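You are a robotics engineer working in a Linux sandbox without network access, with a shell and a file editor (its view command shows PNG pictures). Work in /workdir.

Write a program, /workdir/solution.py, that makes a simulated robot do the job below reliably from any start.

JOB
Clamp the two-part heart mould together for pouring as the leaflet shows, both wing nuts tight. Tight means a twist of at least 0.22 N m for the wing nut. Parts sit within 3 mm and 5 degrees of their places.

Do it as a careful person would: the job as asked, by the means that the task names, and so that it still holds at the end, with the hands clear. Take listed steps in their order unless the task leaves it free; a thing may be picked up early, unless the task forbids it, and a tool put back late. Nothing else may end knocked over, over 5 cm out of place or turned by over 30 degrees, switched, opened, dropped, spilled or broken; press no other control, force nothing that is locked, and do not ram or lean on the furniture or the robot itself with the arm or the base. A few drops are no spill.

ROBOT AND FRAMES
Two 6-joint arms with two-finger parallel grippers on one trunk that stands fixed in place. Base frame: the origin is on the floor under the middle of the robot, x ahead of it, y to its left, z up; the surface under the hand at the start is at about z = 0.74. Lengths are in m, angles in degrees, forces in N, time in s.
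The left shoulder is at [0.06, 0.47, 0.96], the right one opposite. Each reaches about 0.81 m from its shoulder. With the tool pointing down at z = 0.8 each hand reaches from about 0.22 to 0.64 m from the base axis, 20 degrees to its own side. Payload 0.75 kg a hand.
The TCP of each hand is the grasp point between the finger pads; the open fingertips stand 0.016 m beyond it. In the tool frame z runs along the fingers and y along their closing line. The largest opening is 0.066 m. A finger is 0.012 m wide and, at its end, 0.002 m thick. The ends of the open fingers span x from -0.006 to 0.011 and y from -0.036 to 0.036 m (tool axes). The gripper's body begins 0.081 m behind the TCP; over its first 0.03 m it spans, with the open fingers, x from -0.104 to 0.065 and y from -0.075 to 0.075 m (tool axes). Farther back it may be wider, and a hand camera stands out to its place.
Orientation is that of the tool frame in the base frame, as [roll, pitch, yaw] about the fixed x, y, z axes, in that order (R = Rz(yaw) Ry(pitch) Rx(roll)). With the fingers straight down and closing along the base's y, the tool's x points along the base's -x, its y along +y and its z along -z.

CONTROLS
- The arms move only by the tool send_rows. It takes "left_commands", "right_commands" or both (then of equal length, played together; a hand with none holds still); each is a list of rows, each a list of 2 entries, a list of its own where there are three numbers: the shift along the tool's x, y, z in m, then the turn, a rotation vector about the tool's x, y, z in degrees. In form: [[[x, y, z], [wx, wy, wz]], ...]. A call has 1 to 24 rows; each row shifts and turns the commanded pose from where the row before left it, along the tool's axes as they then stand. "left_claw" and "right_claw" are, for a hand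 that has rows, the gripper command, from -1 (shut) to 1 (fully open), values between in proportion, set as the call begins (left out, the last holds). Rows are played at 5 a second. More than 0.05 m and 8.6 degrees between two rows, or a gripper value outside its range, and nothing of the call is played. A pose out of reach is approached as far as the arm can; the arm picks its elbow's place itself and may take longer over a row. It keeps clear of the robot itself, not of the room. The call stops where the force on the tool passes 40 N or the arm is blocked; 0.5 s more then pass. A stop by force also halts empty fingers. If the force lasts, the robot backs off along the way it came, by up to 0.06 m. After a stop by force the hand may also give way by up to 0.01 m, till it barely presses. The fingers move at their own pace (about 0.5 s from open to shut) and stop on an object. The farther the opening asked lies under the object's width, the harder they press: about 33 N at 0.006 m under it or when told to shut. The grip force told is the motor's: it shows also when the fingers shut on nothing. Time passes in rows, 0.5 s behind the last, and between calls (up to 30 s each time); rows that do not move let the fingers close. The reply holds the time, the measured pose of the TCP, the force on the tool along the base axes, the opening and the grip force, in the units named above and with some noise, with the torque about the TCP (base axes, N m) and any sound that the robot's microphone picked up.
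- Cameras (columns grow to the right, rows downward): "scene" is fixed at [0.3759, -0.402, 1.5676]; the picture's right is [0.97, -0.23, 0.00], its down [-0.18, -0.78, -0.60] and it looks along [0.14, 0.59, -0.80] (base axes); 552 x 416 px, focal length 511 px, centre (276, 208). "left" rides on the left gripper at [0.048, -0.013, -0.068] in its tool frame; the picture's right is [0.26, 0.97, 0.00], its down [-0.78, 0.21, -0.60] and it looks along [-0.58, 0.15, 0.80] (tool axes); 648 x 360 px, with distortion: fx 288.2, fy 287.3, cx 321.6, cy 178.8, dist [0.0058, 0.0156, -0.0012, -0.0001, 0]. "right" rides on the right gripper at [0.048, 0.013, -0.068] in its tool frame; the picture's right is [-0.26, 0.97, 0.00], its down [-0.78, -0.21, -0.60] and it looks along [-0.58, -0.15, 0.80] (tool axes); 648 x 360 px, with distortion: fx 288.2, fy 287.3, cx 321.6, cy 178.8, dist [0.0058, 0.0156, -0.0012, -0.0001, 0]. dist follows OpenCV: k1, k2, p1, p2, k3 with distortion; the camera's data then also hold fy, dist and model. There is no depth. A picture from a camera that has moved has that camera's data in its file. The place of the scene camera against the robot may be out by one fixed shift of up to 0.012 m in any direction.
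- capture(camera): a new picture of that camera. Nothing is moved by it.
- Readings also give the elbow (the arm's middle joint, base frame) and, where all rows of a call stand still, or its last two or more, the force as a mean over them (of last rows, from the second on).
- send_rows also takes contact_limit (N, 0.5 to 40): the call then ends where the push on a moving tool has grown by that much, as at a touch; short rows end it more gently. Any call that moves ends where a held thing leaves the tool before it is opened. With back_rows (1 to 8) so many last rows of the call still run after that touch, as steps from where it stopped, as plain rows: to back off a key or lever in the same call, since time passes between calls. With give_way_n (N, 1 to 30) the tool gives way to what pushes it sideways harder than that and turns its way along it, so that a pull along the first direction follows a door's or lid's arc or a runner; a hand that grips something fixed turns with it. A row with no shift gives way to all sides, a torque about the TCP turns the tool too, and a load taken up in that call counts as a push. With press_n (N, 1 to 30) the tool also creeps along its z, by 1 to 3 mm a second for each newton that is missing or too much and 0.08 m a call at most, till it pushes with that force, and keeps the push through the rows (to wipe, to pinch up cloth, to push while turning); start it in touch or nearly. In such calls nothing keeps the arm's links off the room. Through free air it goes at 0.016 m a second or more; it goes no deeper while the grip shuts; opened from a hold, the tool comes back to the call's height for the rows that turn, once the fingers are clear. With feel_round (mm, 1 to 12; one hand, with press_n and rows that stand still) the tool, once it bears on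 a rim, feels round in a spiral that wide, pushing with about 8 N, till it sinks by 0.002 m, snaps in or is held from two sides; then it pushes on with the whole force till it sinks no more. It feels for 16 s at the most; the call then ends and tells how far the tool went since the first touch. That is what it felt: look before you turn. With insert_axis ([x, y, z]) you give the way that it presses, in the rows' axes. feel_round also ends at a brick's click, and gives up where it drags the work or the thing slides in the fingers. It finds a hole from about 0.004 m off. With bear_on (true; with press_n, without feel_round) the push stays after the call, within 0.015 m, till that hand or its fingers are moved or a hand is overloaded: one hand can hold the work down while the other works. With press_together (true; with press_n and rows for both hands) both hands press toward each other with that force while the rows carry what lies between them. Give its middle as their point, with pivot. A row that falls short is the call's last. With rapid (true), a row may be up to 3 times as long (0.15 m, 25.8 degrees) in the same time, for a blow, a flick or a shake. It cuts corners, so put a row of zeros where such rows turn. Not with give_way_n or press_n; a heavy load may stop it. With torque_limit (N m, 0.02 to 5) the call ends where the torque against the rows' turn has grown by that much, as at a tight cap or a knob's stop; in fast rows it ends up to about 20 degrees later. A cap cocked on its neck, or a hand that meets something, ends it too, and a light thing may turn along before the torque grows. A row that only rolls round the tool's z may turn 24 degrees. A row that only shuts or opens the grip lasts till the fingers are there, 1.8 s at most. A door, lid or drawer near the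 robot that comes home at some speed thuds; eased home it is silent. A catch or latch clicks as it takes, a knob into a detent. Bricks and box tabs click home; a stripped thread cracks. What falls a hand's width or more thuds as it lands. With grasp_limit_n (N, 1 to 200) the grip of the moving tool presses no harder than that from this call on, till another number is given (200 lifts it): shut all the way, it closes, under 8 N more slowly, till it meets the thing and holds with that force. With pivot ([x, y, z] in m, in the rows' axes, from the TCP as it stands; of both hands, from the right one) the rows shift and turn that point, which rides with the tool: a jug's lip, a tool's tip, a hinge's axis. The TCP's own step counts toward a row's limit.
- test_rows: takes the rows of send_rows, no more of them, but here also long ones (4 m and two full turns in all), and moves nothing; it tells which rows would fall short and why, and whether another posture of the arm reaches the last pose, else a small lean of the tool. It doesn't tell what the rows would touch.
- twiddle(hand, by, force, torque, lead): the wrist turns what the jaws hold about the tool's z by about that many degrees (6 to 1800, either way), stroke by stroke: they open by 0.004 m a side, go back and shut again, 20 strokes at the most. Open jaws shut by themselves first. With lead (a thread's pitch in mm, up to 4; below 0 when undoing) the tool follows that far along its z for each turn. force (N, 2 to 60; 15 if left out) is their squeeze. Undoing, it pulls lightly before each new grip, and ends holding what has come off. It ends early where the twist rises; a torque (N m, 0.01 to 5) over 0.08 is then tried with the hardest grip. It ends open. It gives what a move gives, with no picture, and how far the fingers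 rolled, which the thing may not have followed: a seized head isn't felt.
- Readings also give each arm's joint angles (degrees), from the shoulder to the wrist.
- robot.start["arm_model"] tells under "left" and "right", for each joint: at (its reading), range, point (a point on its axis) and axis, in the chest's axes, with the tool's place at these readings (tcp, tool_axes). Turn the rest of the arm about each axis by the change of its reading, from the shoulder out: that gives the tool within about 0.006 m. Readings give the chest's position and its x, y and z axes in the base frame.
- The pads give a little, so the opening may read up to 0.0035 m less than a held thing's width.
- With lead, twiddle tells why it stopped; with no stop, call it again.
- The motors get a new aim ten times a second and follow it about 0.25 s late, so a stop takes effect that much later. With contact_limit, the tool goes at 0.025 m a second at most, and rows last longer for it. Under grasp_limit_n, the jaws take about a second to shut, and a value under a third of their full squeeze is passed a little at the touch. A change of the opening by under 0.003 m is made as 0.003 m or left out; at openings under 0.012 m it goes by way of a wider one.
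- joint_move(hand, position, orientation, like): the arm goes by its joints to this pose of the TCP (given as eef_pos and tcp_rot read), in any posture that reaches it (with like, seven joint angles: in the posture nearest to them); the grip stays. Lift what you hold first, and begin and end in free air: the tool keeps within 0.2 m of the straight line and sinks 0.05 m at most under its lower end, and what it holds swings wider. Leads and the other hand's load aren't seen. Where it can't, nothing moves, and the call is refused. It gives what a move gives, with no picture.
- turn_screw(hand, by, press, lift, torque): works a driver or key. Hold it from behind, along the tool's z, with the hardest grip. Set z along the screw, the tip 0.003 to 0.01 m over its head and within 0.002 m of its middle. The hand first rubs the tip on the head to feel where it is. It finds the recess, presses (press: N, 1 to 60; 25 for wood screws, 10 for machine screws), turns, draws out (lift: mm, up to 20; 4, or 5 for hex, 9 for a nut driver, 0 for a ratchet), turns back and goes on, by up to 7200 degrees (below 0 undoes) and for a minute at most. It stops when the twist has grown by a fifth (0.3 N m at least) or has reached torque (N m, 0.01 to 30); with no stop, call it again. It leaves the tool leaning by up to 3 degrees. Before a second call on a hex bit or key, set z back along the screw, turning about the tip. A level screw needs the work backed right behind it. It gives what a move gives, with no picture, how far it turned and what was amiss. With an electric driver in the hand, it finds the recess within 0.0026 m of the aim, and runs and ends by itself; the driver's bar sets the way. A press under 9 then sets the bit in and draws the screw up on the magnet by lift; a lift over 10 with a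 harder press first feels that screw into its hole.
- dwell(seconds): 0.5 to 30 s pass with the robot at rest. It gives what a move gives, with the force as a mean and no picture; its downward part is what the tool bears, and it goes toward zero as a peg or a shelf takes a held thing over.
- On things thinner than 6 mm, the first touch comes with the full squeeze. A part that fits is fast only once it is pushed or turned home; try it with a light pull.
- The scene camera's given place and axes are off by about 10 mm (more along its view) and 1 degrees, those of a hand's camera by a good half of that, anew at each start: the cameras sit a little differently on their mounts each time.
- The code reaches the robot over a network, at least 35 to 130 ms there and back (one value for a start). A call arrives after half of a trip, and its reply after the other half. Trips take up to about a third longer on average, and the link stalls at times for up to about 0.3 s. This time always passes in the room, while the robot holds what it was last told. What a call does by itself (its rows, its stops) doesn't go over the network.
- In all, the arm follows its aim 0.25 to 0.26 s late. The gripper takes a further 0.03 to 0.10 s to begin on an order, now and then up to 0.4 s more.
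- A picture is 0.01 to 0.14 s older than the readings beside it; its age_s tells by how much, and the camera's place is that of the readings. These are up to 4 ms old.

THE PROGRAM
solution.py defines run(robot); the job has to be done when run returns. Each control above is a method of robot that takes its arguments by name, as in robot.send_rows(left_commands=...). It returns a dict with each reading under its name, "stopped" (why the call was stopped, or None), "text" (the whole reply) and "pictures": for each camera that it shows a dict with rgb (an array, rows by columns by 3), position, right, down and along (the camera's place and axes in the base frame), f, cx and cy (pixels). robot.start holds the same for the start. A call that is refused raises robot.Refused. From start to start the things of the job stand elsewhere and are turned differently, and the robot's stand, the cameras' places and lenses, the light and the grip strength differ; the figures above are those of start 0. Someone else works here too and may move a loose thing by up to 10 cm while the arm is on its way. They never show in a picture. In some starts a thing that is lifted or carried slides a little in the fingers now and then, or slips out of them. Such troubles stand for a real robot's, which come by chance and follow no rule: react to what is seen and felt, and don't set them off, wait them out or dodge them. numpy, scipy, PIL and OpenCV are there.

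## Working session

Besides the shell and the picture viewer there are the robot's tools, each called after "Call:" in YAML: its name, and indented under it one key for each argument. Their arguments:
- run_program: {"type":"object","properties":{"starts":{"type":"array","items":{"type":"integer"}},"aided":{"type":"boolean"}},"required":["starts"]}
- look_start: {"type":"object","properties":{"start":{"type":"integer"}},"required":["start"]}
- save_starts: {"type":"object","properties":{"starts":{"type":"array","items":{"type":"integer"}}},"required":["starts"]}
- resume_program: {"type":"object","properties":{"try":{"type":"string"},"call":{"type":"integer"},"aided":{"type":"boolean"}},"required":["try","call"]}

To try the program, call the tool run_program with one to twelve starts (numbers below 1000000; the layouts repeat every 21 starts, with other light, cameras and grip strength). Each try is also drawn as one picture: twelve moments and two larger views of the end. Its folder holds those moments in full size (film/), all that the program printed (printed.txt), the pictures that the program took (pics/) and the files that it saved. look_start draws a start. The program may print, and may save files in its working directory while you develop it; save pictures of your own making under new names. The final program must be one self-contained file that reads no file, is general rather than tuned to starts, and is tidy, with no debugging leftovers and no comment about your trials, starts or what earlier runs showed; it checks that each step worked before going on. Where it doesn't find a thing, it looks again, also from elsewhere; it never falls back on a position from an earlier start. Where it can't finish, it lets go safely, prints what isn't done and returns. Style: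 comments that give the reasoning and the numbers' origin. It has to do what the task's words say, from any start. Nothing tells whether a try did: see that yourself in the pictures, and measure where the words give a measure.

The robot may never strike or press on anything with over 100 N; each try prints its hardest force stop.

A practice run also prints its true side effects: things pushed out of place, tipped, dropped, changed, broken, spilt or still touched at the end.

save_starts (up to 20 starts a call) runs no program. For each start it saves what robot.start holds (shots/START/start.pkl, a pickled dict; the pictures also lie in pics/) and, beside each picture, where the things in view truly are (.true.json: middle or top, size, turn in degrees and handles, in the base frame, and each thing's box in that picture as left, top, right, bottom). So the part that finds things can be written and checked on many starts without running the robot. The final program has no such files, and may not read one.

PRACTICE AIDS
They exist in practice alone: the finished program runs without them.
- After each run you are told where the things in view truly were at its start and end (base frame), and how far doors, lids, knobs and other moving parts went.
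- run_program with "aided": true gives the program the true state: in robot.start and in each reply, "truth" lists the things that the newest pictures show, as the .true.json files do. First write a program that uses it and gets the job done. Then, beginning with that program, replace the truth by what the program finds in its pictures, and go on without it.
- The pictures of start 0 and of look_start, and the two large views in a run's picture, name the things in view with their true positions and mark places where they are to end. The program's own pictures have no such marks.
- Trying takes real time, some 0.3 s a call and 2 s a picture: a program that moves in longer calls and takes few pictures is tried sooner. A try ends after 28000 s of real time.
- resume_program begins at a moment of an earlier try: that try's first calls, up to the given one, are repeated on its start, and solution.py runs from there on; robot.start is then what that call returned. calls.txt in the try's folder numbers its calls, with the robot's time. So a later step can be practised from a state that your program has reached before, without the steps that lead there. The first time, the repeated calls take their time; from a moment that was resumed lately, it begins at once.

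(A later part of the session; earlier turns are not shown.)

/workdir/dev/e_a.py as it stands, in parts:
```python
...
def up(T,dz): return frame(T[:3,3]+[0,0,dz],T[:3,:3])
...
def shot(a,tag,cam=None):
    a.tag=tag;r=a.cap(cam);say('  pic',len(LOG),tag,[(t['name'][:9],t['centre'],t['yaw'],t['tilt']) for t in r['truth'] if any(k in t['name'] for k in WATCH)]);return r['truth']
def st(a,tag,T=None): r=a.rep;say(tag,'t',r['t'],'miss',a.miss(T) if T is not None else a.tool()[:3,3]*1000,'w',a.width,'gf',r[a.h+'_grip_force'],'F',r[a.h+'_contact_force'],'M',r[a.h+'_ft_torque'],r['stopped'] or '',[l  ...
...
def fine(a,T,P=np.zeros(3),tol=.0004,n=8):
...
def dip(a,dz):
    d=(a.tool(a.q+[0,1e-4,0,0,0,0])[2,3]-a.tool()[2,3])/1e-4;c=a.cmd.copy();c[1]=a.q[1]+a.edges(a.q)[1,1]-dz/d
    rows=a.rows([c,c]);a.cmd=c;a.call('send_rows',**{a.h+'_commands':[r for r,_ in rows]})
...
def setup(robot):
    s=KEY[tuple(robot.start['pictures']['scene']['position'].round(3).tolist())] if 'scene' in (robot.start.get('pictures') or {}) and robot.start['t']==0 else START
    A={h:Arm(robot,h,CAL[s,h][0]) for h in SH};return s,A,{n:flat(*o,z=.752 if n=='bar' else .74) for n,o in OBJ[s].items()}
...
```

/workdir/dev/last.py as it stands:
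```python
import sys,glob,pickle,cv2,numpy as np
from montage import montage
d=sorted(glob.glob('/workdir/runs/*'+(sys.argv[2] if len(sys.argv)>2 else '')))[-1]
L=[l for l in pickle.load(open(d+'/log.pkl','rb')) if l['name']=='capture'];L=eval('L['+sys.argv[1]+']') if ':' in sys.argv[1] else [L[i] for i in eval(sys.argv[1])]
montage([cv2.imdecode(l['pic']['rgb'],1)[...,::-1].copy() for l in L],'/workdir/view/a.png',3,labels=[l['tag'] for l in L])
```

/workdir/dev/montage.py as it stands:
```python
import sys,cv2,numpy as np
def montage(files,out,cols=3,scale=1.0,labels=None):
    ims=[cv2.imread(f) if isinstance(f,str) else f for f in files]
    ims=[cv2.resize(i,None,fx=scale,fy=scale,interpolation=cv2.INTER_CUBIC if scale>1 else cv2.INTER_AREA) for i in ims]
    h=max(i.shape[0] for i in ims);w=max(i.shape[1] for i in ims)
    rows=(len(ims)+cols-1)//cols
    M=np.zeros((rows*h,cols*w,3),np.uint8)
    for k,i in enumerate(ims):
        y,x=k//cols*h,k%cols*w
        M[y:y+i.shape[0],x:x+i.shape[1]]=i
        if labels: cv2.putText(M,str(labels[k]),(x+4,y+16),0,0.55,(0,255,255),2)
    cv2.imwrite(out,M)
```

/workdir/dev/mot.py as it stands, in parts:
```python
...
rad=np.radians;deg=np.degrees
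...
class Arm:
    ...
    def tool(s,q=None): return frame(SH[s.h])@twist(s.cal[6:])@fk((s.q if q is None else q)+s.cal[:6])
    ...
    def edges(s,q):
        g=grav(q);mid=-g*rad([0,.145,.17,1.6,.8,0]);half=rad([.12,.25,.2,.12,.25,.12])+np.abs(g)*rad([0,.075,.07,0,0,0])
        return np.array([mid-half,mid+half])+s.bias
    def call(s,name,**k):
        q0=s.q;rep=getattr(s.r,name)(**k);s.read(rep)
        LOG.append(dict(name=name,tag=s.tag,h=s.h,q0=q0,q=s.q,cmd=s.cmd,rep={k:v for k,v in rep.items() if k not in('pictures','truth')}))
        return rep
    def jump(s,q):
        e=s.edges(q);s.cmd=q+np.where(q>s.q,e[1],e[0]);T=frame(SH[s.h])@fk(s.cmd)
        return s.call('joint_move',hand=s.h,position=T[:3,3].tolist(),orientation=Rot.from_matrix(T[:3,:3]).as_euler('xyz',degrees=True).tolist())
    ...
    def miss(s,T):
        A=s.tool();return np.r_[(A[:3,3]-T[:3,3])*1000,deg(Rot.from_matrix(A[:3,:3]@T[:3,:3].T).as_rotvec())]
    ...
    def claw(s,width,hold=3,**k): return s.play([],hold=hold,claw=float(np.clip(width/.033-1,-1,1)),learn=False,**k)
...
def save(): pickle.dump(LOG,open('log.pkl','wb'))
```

```bash
cd /workdir/dev; cat > o.sh <<'EOF'
#!/bin/bash
d=$(ls -d /workdir/runs/*$1 | tail -n 1); echo $d; sed 's/, /,/g' $d/out.txt | cut -c1-${2:-330}
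EOF
chmod +x o.sh; ./o.sh; python3 last.py -3:; tail -n 2 ../runs/016*/calls.txt
```

```text
/workdir/runs/016_start6
   lower [(-0.5,0.2,7.1),(0.3,0.5,2.0),(-0.5,2.1,-0.4)]
nut at t 226.9 miss [-0.92  0.25 -0.87  0.29  0.35 -0.36] w 0.0534 gf 0.0 F [2.7,-0.4,4.9] M [0.01,0.04,0.18]  []
   w 0.0374
  pic 18 nut lifted [('clamp bas',[0.408,-0.009,0.774],-117.0,0),('wing nut',[0.466,-0.212,0.748],143.0,90),('wing nut',[0.441,-0.267,0.798],31.0,90)]
   lower [(0.9,1.2,6.8),(0.3,0.8,1.2),(0.3,0.8,-0.5)]
  pic 26 nut released [('clamp bas',[0.408,-0.009,0.774],-117.0,0),('wing nut',[0.466,-0.212,0.748],143.0,90),('wing nut',[0.4,-0.248,0.75],-109.0,0)]
   lower [(0.3,-0.1,6.5),(0.7,0.7,1.8),(0.3,0.2,-1.0)]
nut2 at t 258.9 miss [ 0.32  0.16 -0.96 -0.03  0.1  -0.06] w 0.0516 gf 0.0 F [-0.7,-0.1,2.5] M [-0.06,0.1,0.03]  []
   w 0.0374
  pic 36 nut2 lifted [('clamp bas',[0.408,-0.009,0.774],-117.0,0),('wing nut',[0.466,-0.212,0.748],143.0,90),('wing nut',[0.4,-0.247,0.8],-109.0,1)]
[-0.23  0.   20.55]
   lower [(-0.2,0.8,7.5),(1.2,1.8,1.8),(1.1,1.4,0.4)]
  pic 47 stud hover [('clamp bas',[0.408,-0.009,0.774],-117.0,0),('wing nut',[0.466,-0.212,0.748],143.0,90),('wing nut',[0.373,-0.078,0.822],113.0,1)]
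   lower [(-0.2,-0.4,3.8),(0.0,-0.1,3.0),(0.1,0.4,2.9),(0.6,0.8,2.5),(-0.1,-0.1,0.1),(-0.1,0.0,0.1),(0.0,-0.0,-0.0),(0.0,0.0,-0.1)]
stud down t 283.4 miss [-0.01  0.02 -0.05 -0.06 -0.17 -0.28] w 0.0374 gf 33.0 F [-2.6,-3.5,15.3] M [0.09,0.04,-0.03]  []
  pic 56 on stud [('clamp bas',[0.408,-0.009,0.774],-117.0,0),('wing nut',[0.466,-0.212,0.748],143.0,90),('wing nut',[0.372,-0.078,0.816],113.0,0)]
  pic 57 on stud [('clamp bas',[0.408,-0.009,0.774],-117.0,0),('wing nut',[0.466,-0.212,0.748],143.0,90),('wing nut',[0.372,-0.078,0.816],113.0,0)]
240 283.6 s capture
241 284.4 s send_rows
```

```bash
cd /workdir/dev; cat > e_a4.py <<'EOF'
WATCH=['nut','base'];START=6
def run(robot):
    try:
        s,A,O=setup(robot);a=A['right'];a.cmd=a.q
        for by in (90,360,720,1440):
            a.call('twiddle',hand='right',by=by,force=15,torque=.3,lead=1.25);st(a,f'tw {by} J6 {deg(a.q[5]):.0f}');shot(a,'tw')
    finally: save()
EOF
cat mot.py cal.py e_a.py e_a4.py > ../solution.py
```

```text
(no output)
```

Call:
resume_program:
  try: "016_start6"
  call: 241
  aided: true

```text
start 6: the program ran to its end; ended at 413 s after 8 calls; force stops 0; side effects: hm upper is still touched; hm bar is still touched; picture: runs/017_start6/film.png
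truly, at the start (base frame, m): clamp base middle [0.408, -0.009, 0.774], turned -117.0 degrees; pink mould half middle [0.388, 0.301, 0.75], turned 177.0 degrees; core pin middle [0.572, -0.135, 0.765], turned -91.0 degrees; core pin middle [0.572, -0.175, 0.765], turned -91.0 degrees; blue mould half middle [0.528, 0.208, 0.749], turned 13.0 degrees; clamp bar middle [0.585, 0.039, 0.756], turned -60.0 degrees; pouring funnel middle [0.651, -0.238, 0.765], turned -10.0 degrees; wing nut middle [0.466, -0.212, 0.748], turned 143.0 degrees; wing nut middle [0.441, -0.268, 0.748], turned 30.0 degrees; parts block middle [0.572, -0.18, 0.75], turned -91.0 degrees; clamp bar rest middle [0.585, 0.039, 0.746], turned -60.0 degrees
truly, at the end (base frame, m): clamp base middle [0.408, -0.009, 0.774], turned -118.0 degrees; pink mould half middle [0.408, -0.009, 0.762], turned -119.0 degrees; blue mould half middle [0.408, -0.009, 0.781], turned -123.0 degrees; clamp bar middle [0.409, -0.009, 0.794], turned -118.0 degrees; pouring funnel middle [0.651, -0.238, 0.765], turned -10.0 degrees; wing nut middle [0.466, -0.212, 0.748], turned 143.0 degrees; wing nut middle [0.372, -0.078, 0.815], turned -108.0 degrees; parts block middle [0.569, -0.182, 0.75], turned -90.0 degrees; clamp bar rest middle [0.584, 0.039, 0.746], turned -60.0 degrees; cottage ridge beam middle [0.514, 0.41, 0.746], turned -90.0 degrees; cottage roof slab middle [0.514, 0.483, 0.754], turned 90.0 degrees; cottage roof slab middle [0.514, 0.562, 0.754], turned -90.0 degrees; heart mould leaflet middle [0.812, 0.012, 0.873], turned -89.0 degrees
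```

```bash
cd /workdir/dev; ./o.sh "" 700; python3 last.py :
```

```text
/workdir/runs/017_start6
tw 90 J6 -60 t 292.0 miss [371.26 -79.44 815.42] w 0.0539 gf 0.1 F [0.1,-0.4,2.6] M [0.14,-0.09,0.0]  ['fingers rolled: 90.0','strokes: 2']
  pic 2 tw [('clamp bas',[0.408,-0.009,0.774],-117.0,0),('wing nut',[0.466,-0.212,0.748],143.0,90),('wing nut',[0.372,-0.078,0.816],24.0,0)]
tw 360 J6 174 t 315.3 miss [374.   -74.2  814.17] w 0.0151 gf 12.8 F [-2.8,-2.2,1.1] M [0.09,-0.13,0.02] the grip shut on nothing ['fingers rolled: 210.0','strokes: 2','stopped: the grip shut on nothing']
  pic 4 tw [('clamp bas',[0.408,-0.009,0.774],-118.0,0),('wing nut',[0.466,-0.212,0.748],143.0,90),('wing nut',[0.372,-0.078,0.815],-144.0,0)]
tw 720 J6 175 t 362.9 miss [371.82 -77.9  802.93] w 0.0655 gf 0.1 F [1.8,2.7,-2.9] M [0.16,-0.18,0.05] the force on the tool changed by as much as was asked; the commanded pose is now the measured one ['stopped: the force on the tool changed by as much as was asked; the commanded pose is now the measured one','fingers rolled: 7.0','strokes: 1']
  pic 6 tw [('clamp bas',[0.408,-0.009,0.774],-117.0,0),('wing nut',[0.466,-0.212,0.748],143.0,90),('wing nut',[0.372,-0.078,0.815],-108.0,0)]
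tw 1440 J6 149 t 413.1 miss [376.16 -79.08 778.93] w 0.0505 gf 14.4 F [1.0,1.1,4.3] M [-0.08,-0.2,-0.1] the grip shut on nothing ['fingers rolled: 1.0','strokes: 1','stopped: the grip shut on nothing']
  pic 8 tw [('clamp bas',[0.408,-0.009,0.774],-118.0,0),('wing nut',[0.466,-0.212,0.748],143.0,90),('wing nut',[0.372,-0.078,0.815],-108.0,0)]
```

```bash
cd /workdir/dev
cat >> e_a.py <<'EOF'
def roll(a,d,claw=None,pre=0,**k):
    n=int(np.ceil(abs(d)/23));a.cmd=a.cmd+rad([0,0,0,0,0,d])
    if claw is not None:k[a.h+'_claw']=claw/.033-1
    r=a.call('send_rows',**{a.h+'_commands':[[[0,0,0],[0,0,0]]]*pre+[[[0,0,0],[0,0,d/n]]]*n},**k)
    if r['stopped']: a.cmd=a.q.copy()
    return r
EOF
cat > e_a4.py <<'EOF'
WATCH=['nut','base'];START=6
def run(robot):
    try:
        s,A,O=setup(robot);a=A['right'];a.cmd=a.q+a.edges(a.q)[1]*[0,1,1,0,0,0];T=a.tool()
        a.claw(.052);a.jump(a.q+[0,1e-4,1e-4,0,0,0]);fine(a,T);a.claw(0);z0=a.tool()[2,3]
        for i in range(16):
            q6=a.q[5];r=roll(a,180,torque_limit=.3);st(a,f'{i} turned {deg(a.q[5]-q6):.1f}',T)
            if i%3==0 or r['stopped']: shot(a,'t')
            if r['stopped']: break
            roll(a,-180,claw=.052,pre=2);T=up(T,-.000625)
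            if a.miss(T)[2]>1: dip(a,.0015)
            fine(a,up(T,a.miss(T)[2]/1000),tol=.001);a.claw(0,hold=1)
        for i in range(3): a.call('dwell',seconds=1);st(a,f'dwell {deg(a.q[5]):.1f}',T)
    finally: save()
EOF
cat mot.py cal.py e_a.py e_a4.py > ../solution.py
```

```text
(no output)
```

Call:
resume_program:
  try: "016_start6"
  call: 241
  aided: true

```text
start 6: the program ran to its end; ended at 364 s after 58 calls; force stops 0; side effects: hm nut1 is still touched; picture: runs/018_start6/film.png
truly, at the start (base frame, m): clamp base middle [0.408, -0.009, 0.774], turned -117.0 degrees; pink mould half middle [0.388, 0.301, 0.75], turned 177.0 degrees; core pin middle [0.572, -0.135, 0.765], turned -91.0 degrees; core pin middle [0.572, -0.175, 0.765], turned -91.0 degrees; blue mould half middle [0.528, 0.208, 0.749], turned 13.0 degrees; clamp bar middle [0.585, 0.039, 0.756], turned -60.0 degrees; pouring funnel middle [0.651, -0.238, 0.765], turned -10.0 degrees; wing nut middle [0.466, -0.212, 0.748], turned 143.0 degrees; wing nut middle [0.441, -0.268, 0.748], turned 30.0 degrees; parts block middle [0.572, -0.18, 0.75], turned -91.0 degrees; clamp bar rest middle [0.585, 0.039, 0.746], turned -60.0 degrees
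truly, at the end (base frame, m): clamp base middle [0.407, -0.009, 0.774], turned -118.0 degrees; pink mould half middle [0.407, -0.009, 0.762], turned -117.0 degrees; blue mould half middle [0.406, -0.008, 0.781], turned -117.0 degrees; clamp bar middle [0.407, -0.009, 0.794], turned -118.0 degrees; pouring funnel middle [0.651, -0.238, 0.765], turned -10.0 degrees; wing nut middle [0.466, -0.212, 0.748], turned 143.0 degrees; wing nut middle [0.371, -0.079, 0.812], turned 154.0 degrees; parts block middle [0.569, -0.182, 0.75], turned -90.0 degrees; clamp bar rest middle [0.584, 0.039, 0.746], turned -60.0 degrees; cottage ridge beam middle [0.514, 0.41, 0.746], turned -90.0 degrees; cottage roof slab middle [0.514, 0.483, 0.754], turned 90.0 degrees; cottage roof slab middle [0.514, 0.562, 0.754], turned -90.0 degrees; heart mould leaflet middle [0.812, 0.012, 0.873], turned -89.0 degrees
```

```bash
cd /workdir/dev; ./o.sh "" 500 | sed "s/('wing nut',\[0.466[^)]*),//"; python3 last.py :; tail -n 8 ../runs/018*/calls.txt
```

```text
/workdir/runs/018_start6
0 turned 179.7 t 297.4 miss [  -0.81    0.31    1.41    0.46   -0.13 -179.49] w 0.0374 gf 32.8 F [2.4,3.2,-0.6] M [-0.1,-0.02,0.06]  []
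  pic 13 t [('clamp bas',[0.408,-0.009,0.774],-117.0,0),('wing nut',[0.373,-0.078,0.818],-67.0,0)]
1 turned 179.4 t 308.5 miss [  -3.11   -0.56    0.97   -0.      0.19 -179.49] w 0.0374 gf 32.9 F [0.1,1.0,-3.1] M [-0.13,-0.07,0.11]  []
2 turned 179.2 t 317.9 miss [  -4.72   -1.46   -3.56   -0.69   -0.61 -179.4 ] w 0.0357 gf 33.2 F [-7.8,-9.2,2.7] M [-0.03,0.2,0.07]  []
3 turned 179.4 t 324.1 miss [  -3.13   -2.26   -3.33   -0.63   -0.76 -179.7 ] w 0.0357 gf 32.9 F [-3.7,-5.1,1.7] M [0.04,0.16,0.07]  []
  pic 33 t [('clamp bas',[0.408,-0.01,0.774],-117.0,0),('wing nut',[0.372,-0.079,0.814],117.0,0)]
4 turned 179.3 t 330.7 miss [  -2.21   -1.48   -3.04   -0.1    -0.37 -179.41] w 0.0357 gf 31.8 F [-0.2,-0.1,0.4] M [-0.24,0.11,0.05]  []
5 turned 179.4 t 338.7 miss [ -1.31  -1.66  -3.3    0.43   0.01 179.99] w 0.0357 gf 33.0 F [-1.6,-2.8,3.3] M [-0.29,0.11,0.05]  []
6 turned 179.6 t 345.2 miss [  -0.29   -1.28   -3.2     0.01    0.18 -179.81] w 0.0354 gf 32.8 F [-0.3,-1.6,0.1] M [-0.31,-0.03,0.05]  []
  pic 45 t [('clamp bas',[0.408,-0.01,0.774],-117.0,0),('wing nut',[0.373,-0.079,0.812],-56.0,0)]
7 turned 179.2 t 353.4 miss [  -0.38   -1.22   -3.11    0.57    0.07 -179.42] w 0.0354 gf 33.0 F [-2.2,-1.6,0.0] M [-0.12,-0.04,0.1]  []
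8 turned 26.2 t 359.6 miss [  2.12  -1.22  -1.71   0.33  -0.04 -26.91] w 0.0148 gf 33.0 F [2.8,3.1,0.8] M [-0.22,0.19,-0.08] stopped in row 3 (right hand): the held thing left the tool; the commanded pose is now the measured one ['stopped in row 3 (right hand): the held thing left the tool; the commanded pose is now the measured one']
  pic 55 t [('clamp bas',[0.407,-0.009,0.774],-118.0,0),('wing nut',[0.371,-0.079,0.812],153.0,0)]
dwell -123.4 t 361.3 miss [  2.12  -1.22  -1.71   0.33  -0.04 -26.81] w 0.0148 gf 33.1 F [1.5,3.1,1.3] M [-0.08,0.06,-0.07]  []
dwell -123.4 t 362.9 miss [  2.12  -1.22  -1.71   0.33  -0.04 -26.81] w 0.0148 gf 33.0 F [0.4,2.2,0.1] M [-0.03,0.04,-0.06]  []
dwell -123.4 t 364.4 miss [  2.12  -1.22  -1.71   0.33  -0.04 -26.81] w 0.0148 gf 32.9 F [1.7,1.8,0.6] M [-0.06,0.09,-0.04]  []
292 356.2 s send_rows
293 357.0 s send_rows
294 358.5 s send_rows
295 359.6 s send_rows
296 359.7 s capture
297 361.3 s dwell
298 362.9 s dwell
299 364.4 s dwell
```

```bash
cd /workdir; ls; ls dev; wc -l dev/*.py
```

```text
dev
pics
runs
shots
solution.py
start0
view
G.pkl
ba.pkl
ba.py
ba2.py
ba_show.py
cal.py
data.py
e_a.py
e_a1.py
e_a2.py
e_a3.py
e_a4.py
e_n.py
e_ramp.py
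e_rep.py
e_rep2.py
e_set.py
err1.py
err2.py
err3.py
explib.py
explib2.py
fing.pkl
fing.py
fing2.py
fr1.py
fr2.py
fr3.py
fr4.py
fr5.py
fr6.py
fr7.py
fr8.py
kin.py
last.py
layouts.json
mkcal.py
montage.py
mot.py
nutv.py
nutv2.py
o.sh
out.txt
plot.py
shapes.py
vis0.py
   67 dev/ba.py
   50 dev/ba2.py
   12 dev/ba_show.py
    3 dev/cal.py
    8 dev/data.py
   76 dev/e_a.py
   16 dev/e_a1.py
   17 dev/e_a2.py
   18 dev/e_a3.py
   14 dev/e_a4.py
   14 dev/e_n.py
   13 dev/e_ramp.py
   21 dev/e_rep.py
   12 dev/e_rep2.py
   19 dev/e_set.py
   17 dev/err1.py
   47 dev/err2.py
   33 dev/err3.py
   45 dev/explib.py
   63 dev/explib2.py
   18 dev/fing.py
   75 dev/fing2.py
   19 dev/fr1.py
   15 dev/fr2.py
    7 dev/fr3.py
   13 dev/fr4.py
    8 dev/fr5.py
   10 dev/fr6.py
   23 dev/fr7.py
    9 dev/fr8.py
   19 dev/kin.py
    5 dev/last.py
   15 dev/mkcal.py
   12 dev/montage.py
  108 dev/mot.py
   18 dev/nutv.py
   22 dev/nutv2.py
   16 dev/plot.py
   47 dev/shapes.py
  108 dev/vis0.py
 1132 total
```

```bash
cd /workdir/dev; cat mot.py; cat e_a.py
```

```text
import numpy as np, pickle, cv2
from scipy.spatial.transform import Rotation as Rot
UP=np.hypot(.3,.06);KN=np.arctan2(.06,.3);FO=.3;HAND=.1998
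SH={'left':np.array([.06,.47,.96]),'right':np.array([.06,-.47,.96])}
rad=np.radians;deg=np.degrees
def Rx(a): c,s=np.cos(a),np.sin(a);return np.array([[1.,0,0],[0,c,-s],[0,s,c]])
def Rz(a): c,s=np.cos(a),np.sin(a);return np.array([[c,-s,0],[s,c,0],[0,0,1.]])
def Ry(a): c,s=np.cos(a),np.sin(a);return np.array([[c,0,s],[0,1.,0],[-s,0,c]])
def frame(p=(0,0,0),R=None):
    T=np.eye(4);T[:3,3]=p
    if R is not None:T[:3,:3]=R
    return T
def inv(T): return frame(-T[:3,:3].T@T[:3,3],T[:3,:3].T)
def apply(T,P): return P@T[:3,:3].T+T[:3,3]
def twist(v): return frame(v[:3],Rot.from_rotvec(v[3:]).as_matrix())
def untwist(T): return np.r_[T[:3,3],Rot.from_matrix(T[:3,:3]).as_rotvec()]
def wrap(a): return (a+np.pi)%(2*np.pi)-np.pi
def fk(q):
    R1=Rz(q[0]);R3=R1@Ry(q[1]+q[2])
    W=R1@Ry(q[1]+KN)[:,2]*UP+R3[:,2]*FO
    R=R3@Rz(q[3])@Ry(q[4])@Rz(q[5])
    return frame(W+R[:,2]*HAND,R)
def ik(T):
    R=T[:3,:3];W=T[:3,3]-R[:,2]*HAND;d=np.linalg.norm(W)
    a1=np.arctan2(W[1],W[0]);el=np.arctan2(np.hypot(W[0],W[1]),W[2])
    b=np.arccos(np.clip((UP**2+d*d-FO**2)/(2*UP*d),-1,1));c=np.arccos(np.clip((FO**2+d*d-UP**2)/(2*FO*d),-1,1))
    a2=el-b-KN;a3=el+c-a2
    M=(Rz(a1)@Ry(a2+a3)).T@R
    return np.array([a1,a2,a3,np.arctan2(M[1,2],M[0,2]),np.arccos(M[2,2]),np.arctan2(M[2,1],-M[2,0])])
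def grav(q):
    R1=Rz(q[0]);R3=R1@Ry(q[1]+q[2]);E=R1@Ry(q[1]+KN)[:,2]*UP;W=E+R3[:,2]*FO
    R4=R3@Rz(q[3]);R=R4@Ry(q[4])@Rz(q[5])
    P=[np.zeros(3),np.zeros(3),E,W,W,W];A=[np.array([0,0,1.]),R1[:,1],R1[:,1],R3[:,2],R4[:,1],R[:,2]]
    ms=[(.8,E*.65,1),(.32,E+(W-E)*.35,2),(.41,E+(W-E)*.8,3),(.11,W+R[:,2]*.04,4),(.6,W+R[:,2]*.11+R[:,0]*.005,5)]
    return np.array([sum(np.cross(c-P[j],[0,0,-9.81*m])@A[j] for m,c,k in ms if k>=j) for j in range(6)])
def down(yaw=0,pitch=0,roll=0): return Rz(rad(yaw))@Ry(-rad(pitch))@Rx(rad(roll))@np.diag([-1.,1,-1])
def reach(h,T): return np.linalg.norm(T[:3,3]-T[:3,2]*HAND-SH[h])
LOG=[];OUT=open('out.txt','w')
def say(*a): print(*a,file=OUT,flush=True)
np.set_printoptions(precision=2,suppress=True,linewidth=200)
class Arm:
    def __init__(s,robot,h,cal=None):
        s.r=robot;s.h=h;s.rep=robot.start;s.cal=np.zeros(12) if cal is None else np.array(cal)
        s.bias=np.zeros((2,6));s.read(robot.start);s.cmd=None;s.tag=''
    def read(s,rep):
        s.rep=rep;s.q=ik(frame(np.array(rep[s.h+'_eef_pos'])-SH[s.h],Rot.from_euler('xyz',rep[s.h+'_tcp_rot'],degrees=True).as_matrix()))
        s.width=rep[s.h+'_grip_width']
    def tool(s,q=None): return frame(SH[s.h])@twist(s.cal[6:])@fk((s.q if q is None else q)+s.cal[:6])
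    def joints(s,T): return ik(inv(frame(SH[s.h])@twist(s.cal[6:]))@T)-s.cal[:6]
    def edges(s,q):
        g=grav(q);mid=-g*rad([0,.145,.17,1.6,.8,0]);half=rad([.12,.25,.2,.12,.25,.12])+np.abs(g)*rad([0,.075,.07,0,0,0])
        return np.array([mid-half,mid+half])+s.bias
    def call(s,name,**k):
        q0=s.q;rep=getattr(s.r,name)(**k);s.read(rep)
        LOG.append(dict(name=name,tag=s.tag,h=s.h,q0=q0,q=s.q,cmd=s.cmd,rep={k:v for k,v in rep.items() if k not in('pictures','truth')}))
        return rep
    def jump(s,q):
        e=s.edges(q);s.cmd=q+np.where(q>s.q,e[1],e[0]);T=frame(SH[s.h])@fk(s.cmd)
        return s.call('joint_move',hand=s.h,position=T[:3,3].tolist(),orientation=Rot.from_matrix(T[:3,:3]).as_euler('xyz',degrees=True).tolist())
    def rows(s,cmds):
        out=[];c=s.cmd
        for q in cmds:
            n=1
            while True:
                T=[fk(c+(q-c)*t) for t in np.linspace(0,1,n+1)];R=[untwist(inv(a)@b) for a,b in zip(T,T[1:])]
                if all(np.linalg.norm(r[:3])<.049 and np.linalg.norm(r[3:])<rad(8.5) for r in R): break
                n+=1
            out+=[([r[:3].tolist(),deg(r[3:]).tolist()],c+(q-c)*(i+1)/n) for i,r in enumerate(R)];c=q
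        return out
    def play(s,path,hold=1,claw=None,learn=True,tol=rad(.03),**k):
        cmds=[];prev=s.q;off=s.cmd-s.q;way=np.zeros(6)
        for q in path:
            e=s.edges(q);d=np.where(np.abs(q-prev)>tol,np.sign(q-prev),0)
            off=np.where(d>0,e[1],np.where(d<0,e[0],np.clip(off,e[0],e[1])));way=np.where(d!=0,d,way);prev=np.where(d!=0,q,prev);cmds.append(prev+off)
        rows=s.rows(cmds+[cmds[-1] if cmds else s.cmd]*hold);q0=s.q
        if claw is not None:k[s.h+'_claw']=claw
        for i in range(0,len(rows),24):
            s.cmd=rows[i:i+24][-1][1];rep=s.call('send_rows',**{s.h+'_commands':[r for r,c in rows[i:i+24]]},**k)
            if rep['stopped']: say('STOP',rep['stopped']);return rep
        LOG[-1].update(way=way,goal=prev)
        if learn:
            err=s.cmd-s.q-s.edges(s.q)
            for j in np.flatnonzero(way):
                i=int(way[j]>0);moved=abs(s.q[j]-q0[j])>rad(.04)
                if moved: s.bias[i,j]+=.7*err[i,j]
                else: s.bias[i,j]+=max(err[i,j]*way[j],0)*way[j]
        return rep
    def line(s,T,step=.03,turn=7,T0=None,q0=None):
        T0=s.tool() if T0 is None else T0;q0=s.joints(T0);q1=s.joints(T);v=Rot.from_matrix(T0[:3,:3].T@T[:3,:3]).as_rotvec()
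        n=int(max(1,np.ceil(np.linalg.norm(T[:3,3]-T0[:3,3])/step),np.ceil(deg(np.abs(q1-q0)[3:].max())/turn)));P=[]
        for t in np.linspace(0,1,n+1)[1:]:
            R=s.tool(q0+(q1-q0)*t)[:3,:3] if deg(np.linalg.norm(v))>20 or abs(q1[5]-q0[5])>1 else T0[:3,:3]@Rot.from_rotvec(v*t).as_matrix()
            P.append(s.joints(frame(T0[:3,3]+(T[:3,3]-T0[:3,3])*t,R)))
        return P
    def miss(s,T):
        A=s.tool();return np.r_[(A[:3,3]-T[:3,3])*1000,deg(Rot.from_matrix(A[:3,:3]@T[:3,:3].T).as_rotvec())]
    def go(s,T,step=.03,**k): return s.play(s.line(T,step),**k)
    def settle(s,T,tol=.4,n=5):
        for i in range(n):
            m=s.miss(T)
            if np.hypot(*m[:2])<tol and abs(m[2])<2*tol and np.abs(m[3:]).max()<.5: break
            s.play([s.joints(T)])
        return s.miss(T)
    def claw(s,width,hold=3,**k): return s.play([],hold=hold,claw=float(np.clip(width/.033-1,-1,1)),learn=False,**k)
    def cap(s,cam=None):
        rep=s.r.capture(camera=cam or s.h);p=rep['pictures'][cam or s.h]
        LOG.append(dict(name='capture',tag=s.tag,h=s.h,cam=cam or s.h,q=s.q,width=s.width,pic={**p,'rgb':cv2.imencode('.png',p['rgb'])[1]},truth=rep.get('truth')));return rep
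def save(): pickle.dump(LOG,open('log.pkl','wb'))
def flat(x,y,yaw,z=.74): return frame((x,y,z),Rz(yaw))
def up(T,dz): return frame(T[:3,3]+[0,0,dz],T[:3,:3])
def ok(a,T):
    q=deg(a.joints(T));return reach(a.h,T)<LIM[0] and abs(q[5])<168 and q[4]<122 and abs(q[3])<100
def shot(a,tag,cam=None):
    a.tag=tag;r=a.cap(cam);say('  pic',len(LOG),tag,[(t['name'][:9],t['centre'],t['yaw'],t['tilt']) for t in r['truth'] if any(k in t['name'] for k in WATCH)]);return r['truth']
def st(a,tag,T=None): r=a.rep;say(tag,'t',r['t'],'miss',a.miss(T) if T is not None else a.tool()[:3,3]*1000,'w',a.width,'gf',r[a.h+'_grip_force'],'F',r[a.h+'_contact_force'],'M',r[a.h+'_ft_torque'],r['stopped'] or '',[l for l in r['text'].split('\n') if not l.startswith(('t:','left_','right_','chest','left j','right j'))])
def travel(a,T,z=.88,**k):
    A=a.tool();P=a.line(up(A,max(0,z-A[2,3])));B=up(T,max(0,z-T[2,3]));P+=a.line(B,T0=a.tool(P[-1]));P+=a.line(T,T0=B,step=.015);a.play(P,learn=False,**k)
def fine(a,T,P=np.zeros(3),tol=.0004,n=8):
    for i in range(n):
        e=(apply(T,P)-apply(a.tool(),P))[:2]
        if np.linalg.norm(e)<tol: break
        if np.linalg.norm(e)>.0025 or np.abs(a.miss(T)[3:]).max()>1.2 or abs(a.miss(T)[2])>2.5: a.play([a.joints(T)],learn=False);continue
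        J=np.array([(apply(a.tool(a.q+np.eye(6)[j]*1e-4),P)-apply(a.tool(),P))[:2]/1e-4 for j in (3,4)]).T
        d=np.linalg.solve(J.T@J+1e-4*np.eye(2),J.T@e);c=a.cmd.copy();c[3:5]+=d*1.0
        rows=a.rows([c]);a.cmd=c;a.call('send_rows',**{a.h+'_commands':[r for r,_ in rows]})
    return i
def dip(a,dz):
    d=(a.tool(a.q+[0,1e-4,0,0,0,0])[2,3]-a.tool()[2,3])/1e-4;c=a.cmd.copy();c[1]=a.q[1]+a.edges(a.q)[1,1]-dz/d
    rows=a.rows([c,c]);a.cmd=c;a.call('send_rows',**{a.h+'_commands':[r for r,_ in rows]})
def grasp(a,T,opening,tag,**k):
    travel(a,up(T,.025),claw=opening/.033-1);a.go(up(T,.012),step=.005,learn=False);fine(a,up(T,.012),tol=.0007);shot(a,tag+' hover');a.go(T,step=.004,learn=False);fine(a,T,tol=.0006);st(a,tag+' at',T)
    a.claw(0,**k);st(a,tag+' shut',T);G=a.tool();a.go(up(G,.05),step=.015,learn=False);st(a,tag+' lifted');shot(a,tag+' lifted');return G
def insert(a,T,P,depth,tag,over=.002):
    H=up(T,depth+.002);travel(a,up(H,.012),z=max(.88,H[2,3]+.03));a.go(H,step=.004,learn=False);n=fine(a,H,P);st(a,f'{tag} hover {n}',H);shot(a,tag+' hover')
    dip(a,.005);st(a,tag+' dip',T);a.go(up(T,-over),step=.003,learn=False);st(a,tag+' down',T)
def release(a,w,tag):
    a.claw(w);A=a.tool();a.go(frame(A[:3,3]-A[:3,2]*.06,A[:3,:3]),step=.012,learn=False);return shot(a,tag+' released')
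def setup(robot):
    s=KEY[tuple(robot.start['pictures']['scene']['position'].round(3).tolist())] if 'scene' in (robot.start.get('pictures') or {}) and robot.start['t']==0 else START
    A={h:Arm(robot,h,CAL[s,h][0]) for h in SH};return s,A,{n:flat(*o,z=.752 if n=='bar' else .74) for n,o in OBJ[s].items()}
def home(a):
    T=frame((.25,SH[a.h][1]*.9,1.02),down(0))
    a.jump(a.joints(T)) if a.cmd is None else travel(a,T)
def best(a,Ts): return min(Ts,key=lambda T:(not ok(a,T),abs(a.joints(T)[5])))
FLIP=frame(R=Rz(np.pi))
def boxg(th,ztip,flip=0,x0=0):
    th=rad(th);b=np.array([np.sin(th),0,np.cos(th)]);x=np.array([np.cos(th),0,-np.sin(th)])*(1-2*flip);R=np.c_[x,np.cross(-b,x),-b]
    return frame(np.array([x0,0,ztip+.005*abs(np.sin(th))])+b*.016-x*.003,R)
def pick(a,A,B,Gs):
    C=[(G,f) for G in Gs for f in (np.eye(4),FLIP) if ok(a,A@G) and ok(a,up(A@G,.05)) and ok(a,B@f@G) and ok(a,up(B@f@G,.06))]
    G,f=min(C,key=lambda c:-c[0][2,2]*-5+abs(a.joints(A@c[0])[5]-a.joints(B@c[1]@c[0])[5])*.02);return G,B@f
def move(a,A,B,Gs,opening,depth,tag,rel,centre=True):
    G,B=pick(a,A,B,Gs);Tg=grasp(a,A@G,opening,tag);H=inv(Tg)@A;H=frame(R=H[:3,:3],p=[H[0,3],inv(G)[1,3],H[2,3]])
    insert(a,B@inv(H),H[:3,3],depth,tag);return release(a,rel,tag)

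LIM=[.57]
def push(a,dq,hold=1):
    c=a.cmd+dq;rows=a.rows([c]*hold);a.cmd=c;a.call('send_rows',**{a.h+'_commands':[r for r,_ in rows]})
def lower(a,T,P=np.zeros(3),step=.003,tol=.001,log=None,press=False):
    stall=0;tr=[]
    for i in range(30):
        left=apply(a.tool(),P)[2]-apply(T,P)[2]
        if left<tol and not press or stall==3: break
        if stall: push(a,rad([0,.22,.12,0,0,0]))
        else: a.play([a.joints(up(T,max(left-step,-.001 if not press else -1)))],learn=False,hold=0)
        now=apply(a.tool(),P)-apply(T,P);stall=stall+1 if left-now[2]<.0007 else 0;tr.append(tuple((now*1000).round(1).tolist()))
    say('   lower',tr);return left
def grasp(a,T,opening,tag,**k):
    travel(a,up(T,.025),claw=opening/.033-1);a.go(up(T,.014),step=.005,learn=False);fine(a,up(T,.014),tol=.0007);lower(a,T,step=.005);fine(a,up(T,a.miss(T)[2]/1000),tol=.0007);st(a,tag+' at',T)
    a.claw(0,**k);G=a.tool();a.go(up(G,.05),step=.015,learn=False);say('   w',a.width);shot(a,tag+' lifted');return G
def insert(a,T,P,depth,tag):
    H=up(T,depth+.003);travel(a,up(H,.014),z=max(.88,H[2,3]+.03));lower(a,H,P,step=.005);H=up(T,a.miss(T)[2]/1000);n=fine(a,H,P);shot(a,tag+' hover')
    lower(a,T,P,press=True);st(a,tag+' down',T)
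def seen(a,A,name,z0):
    travel(a,max((T for T in (frame(A[:3,3]+[0,0,.15]-Rz(rad(y))@[d,0,0],down(y)) for y in (-30,0,30) for d in (.05,.1,.15)) if ok(a,T)),key=lambda T:T[0,3]))
    for t in a.cap()['truth']:
        if t['name']==name and np.hypot(*(A[:2,3]-t['centre'][:2]))>.002: say('moved',t);return flat(*t['centre'][:2],rad(t['yaw']),A[2,3])
    return A
def roll(a,d,claw=None,pre=0,**k):
    n=int(np.ceil(abs(d)/23));a.cmd=a.cmd+rad([0,0,0,0,0,d])
    if claw is not None:k[a.h+'_claw']=claw/.033-1
    r=a.call('send_rows',**{a.h+'_commands':[[[0,0,0],[0,0,0]]]*pre+[[[0,0,0],[0,0,d/n]]]*n},**k)
    if r['stopped']: a.cmd=a.q.copy()
    return r
```

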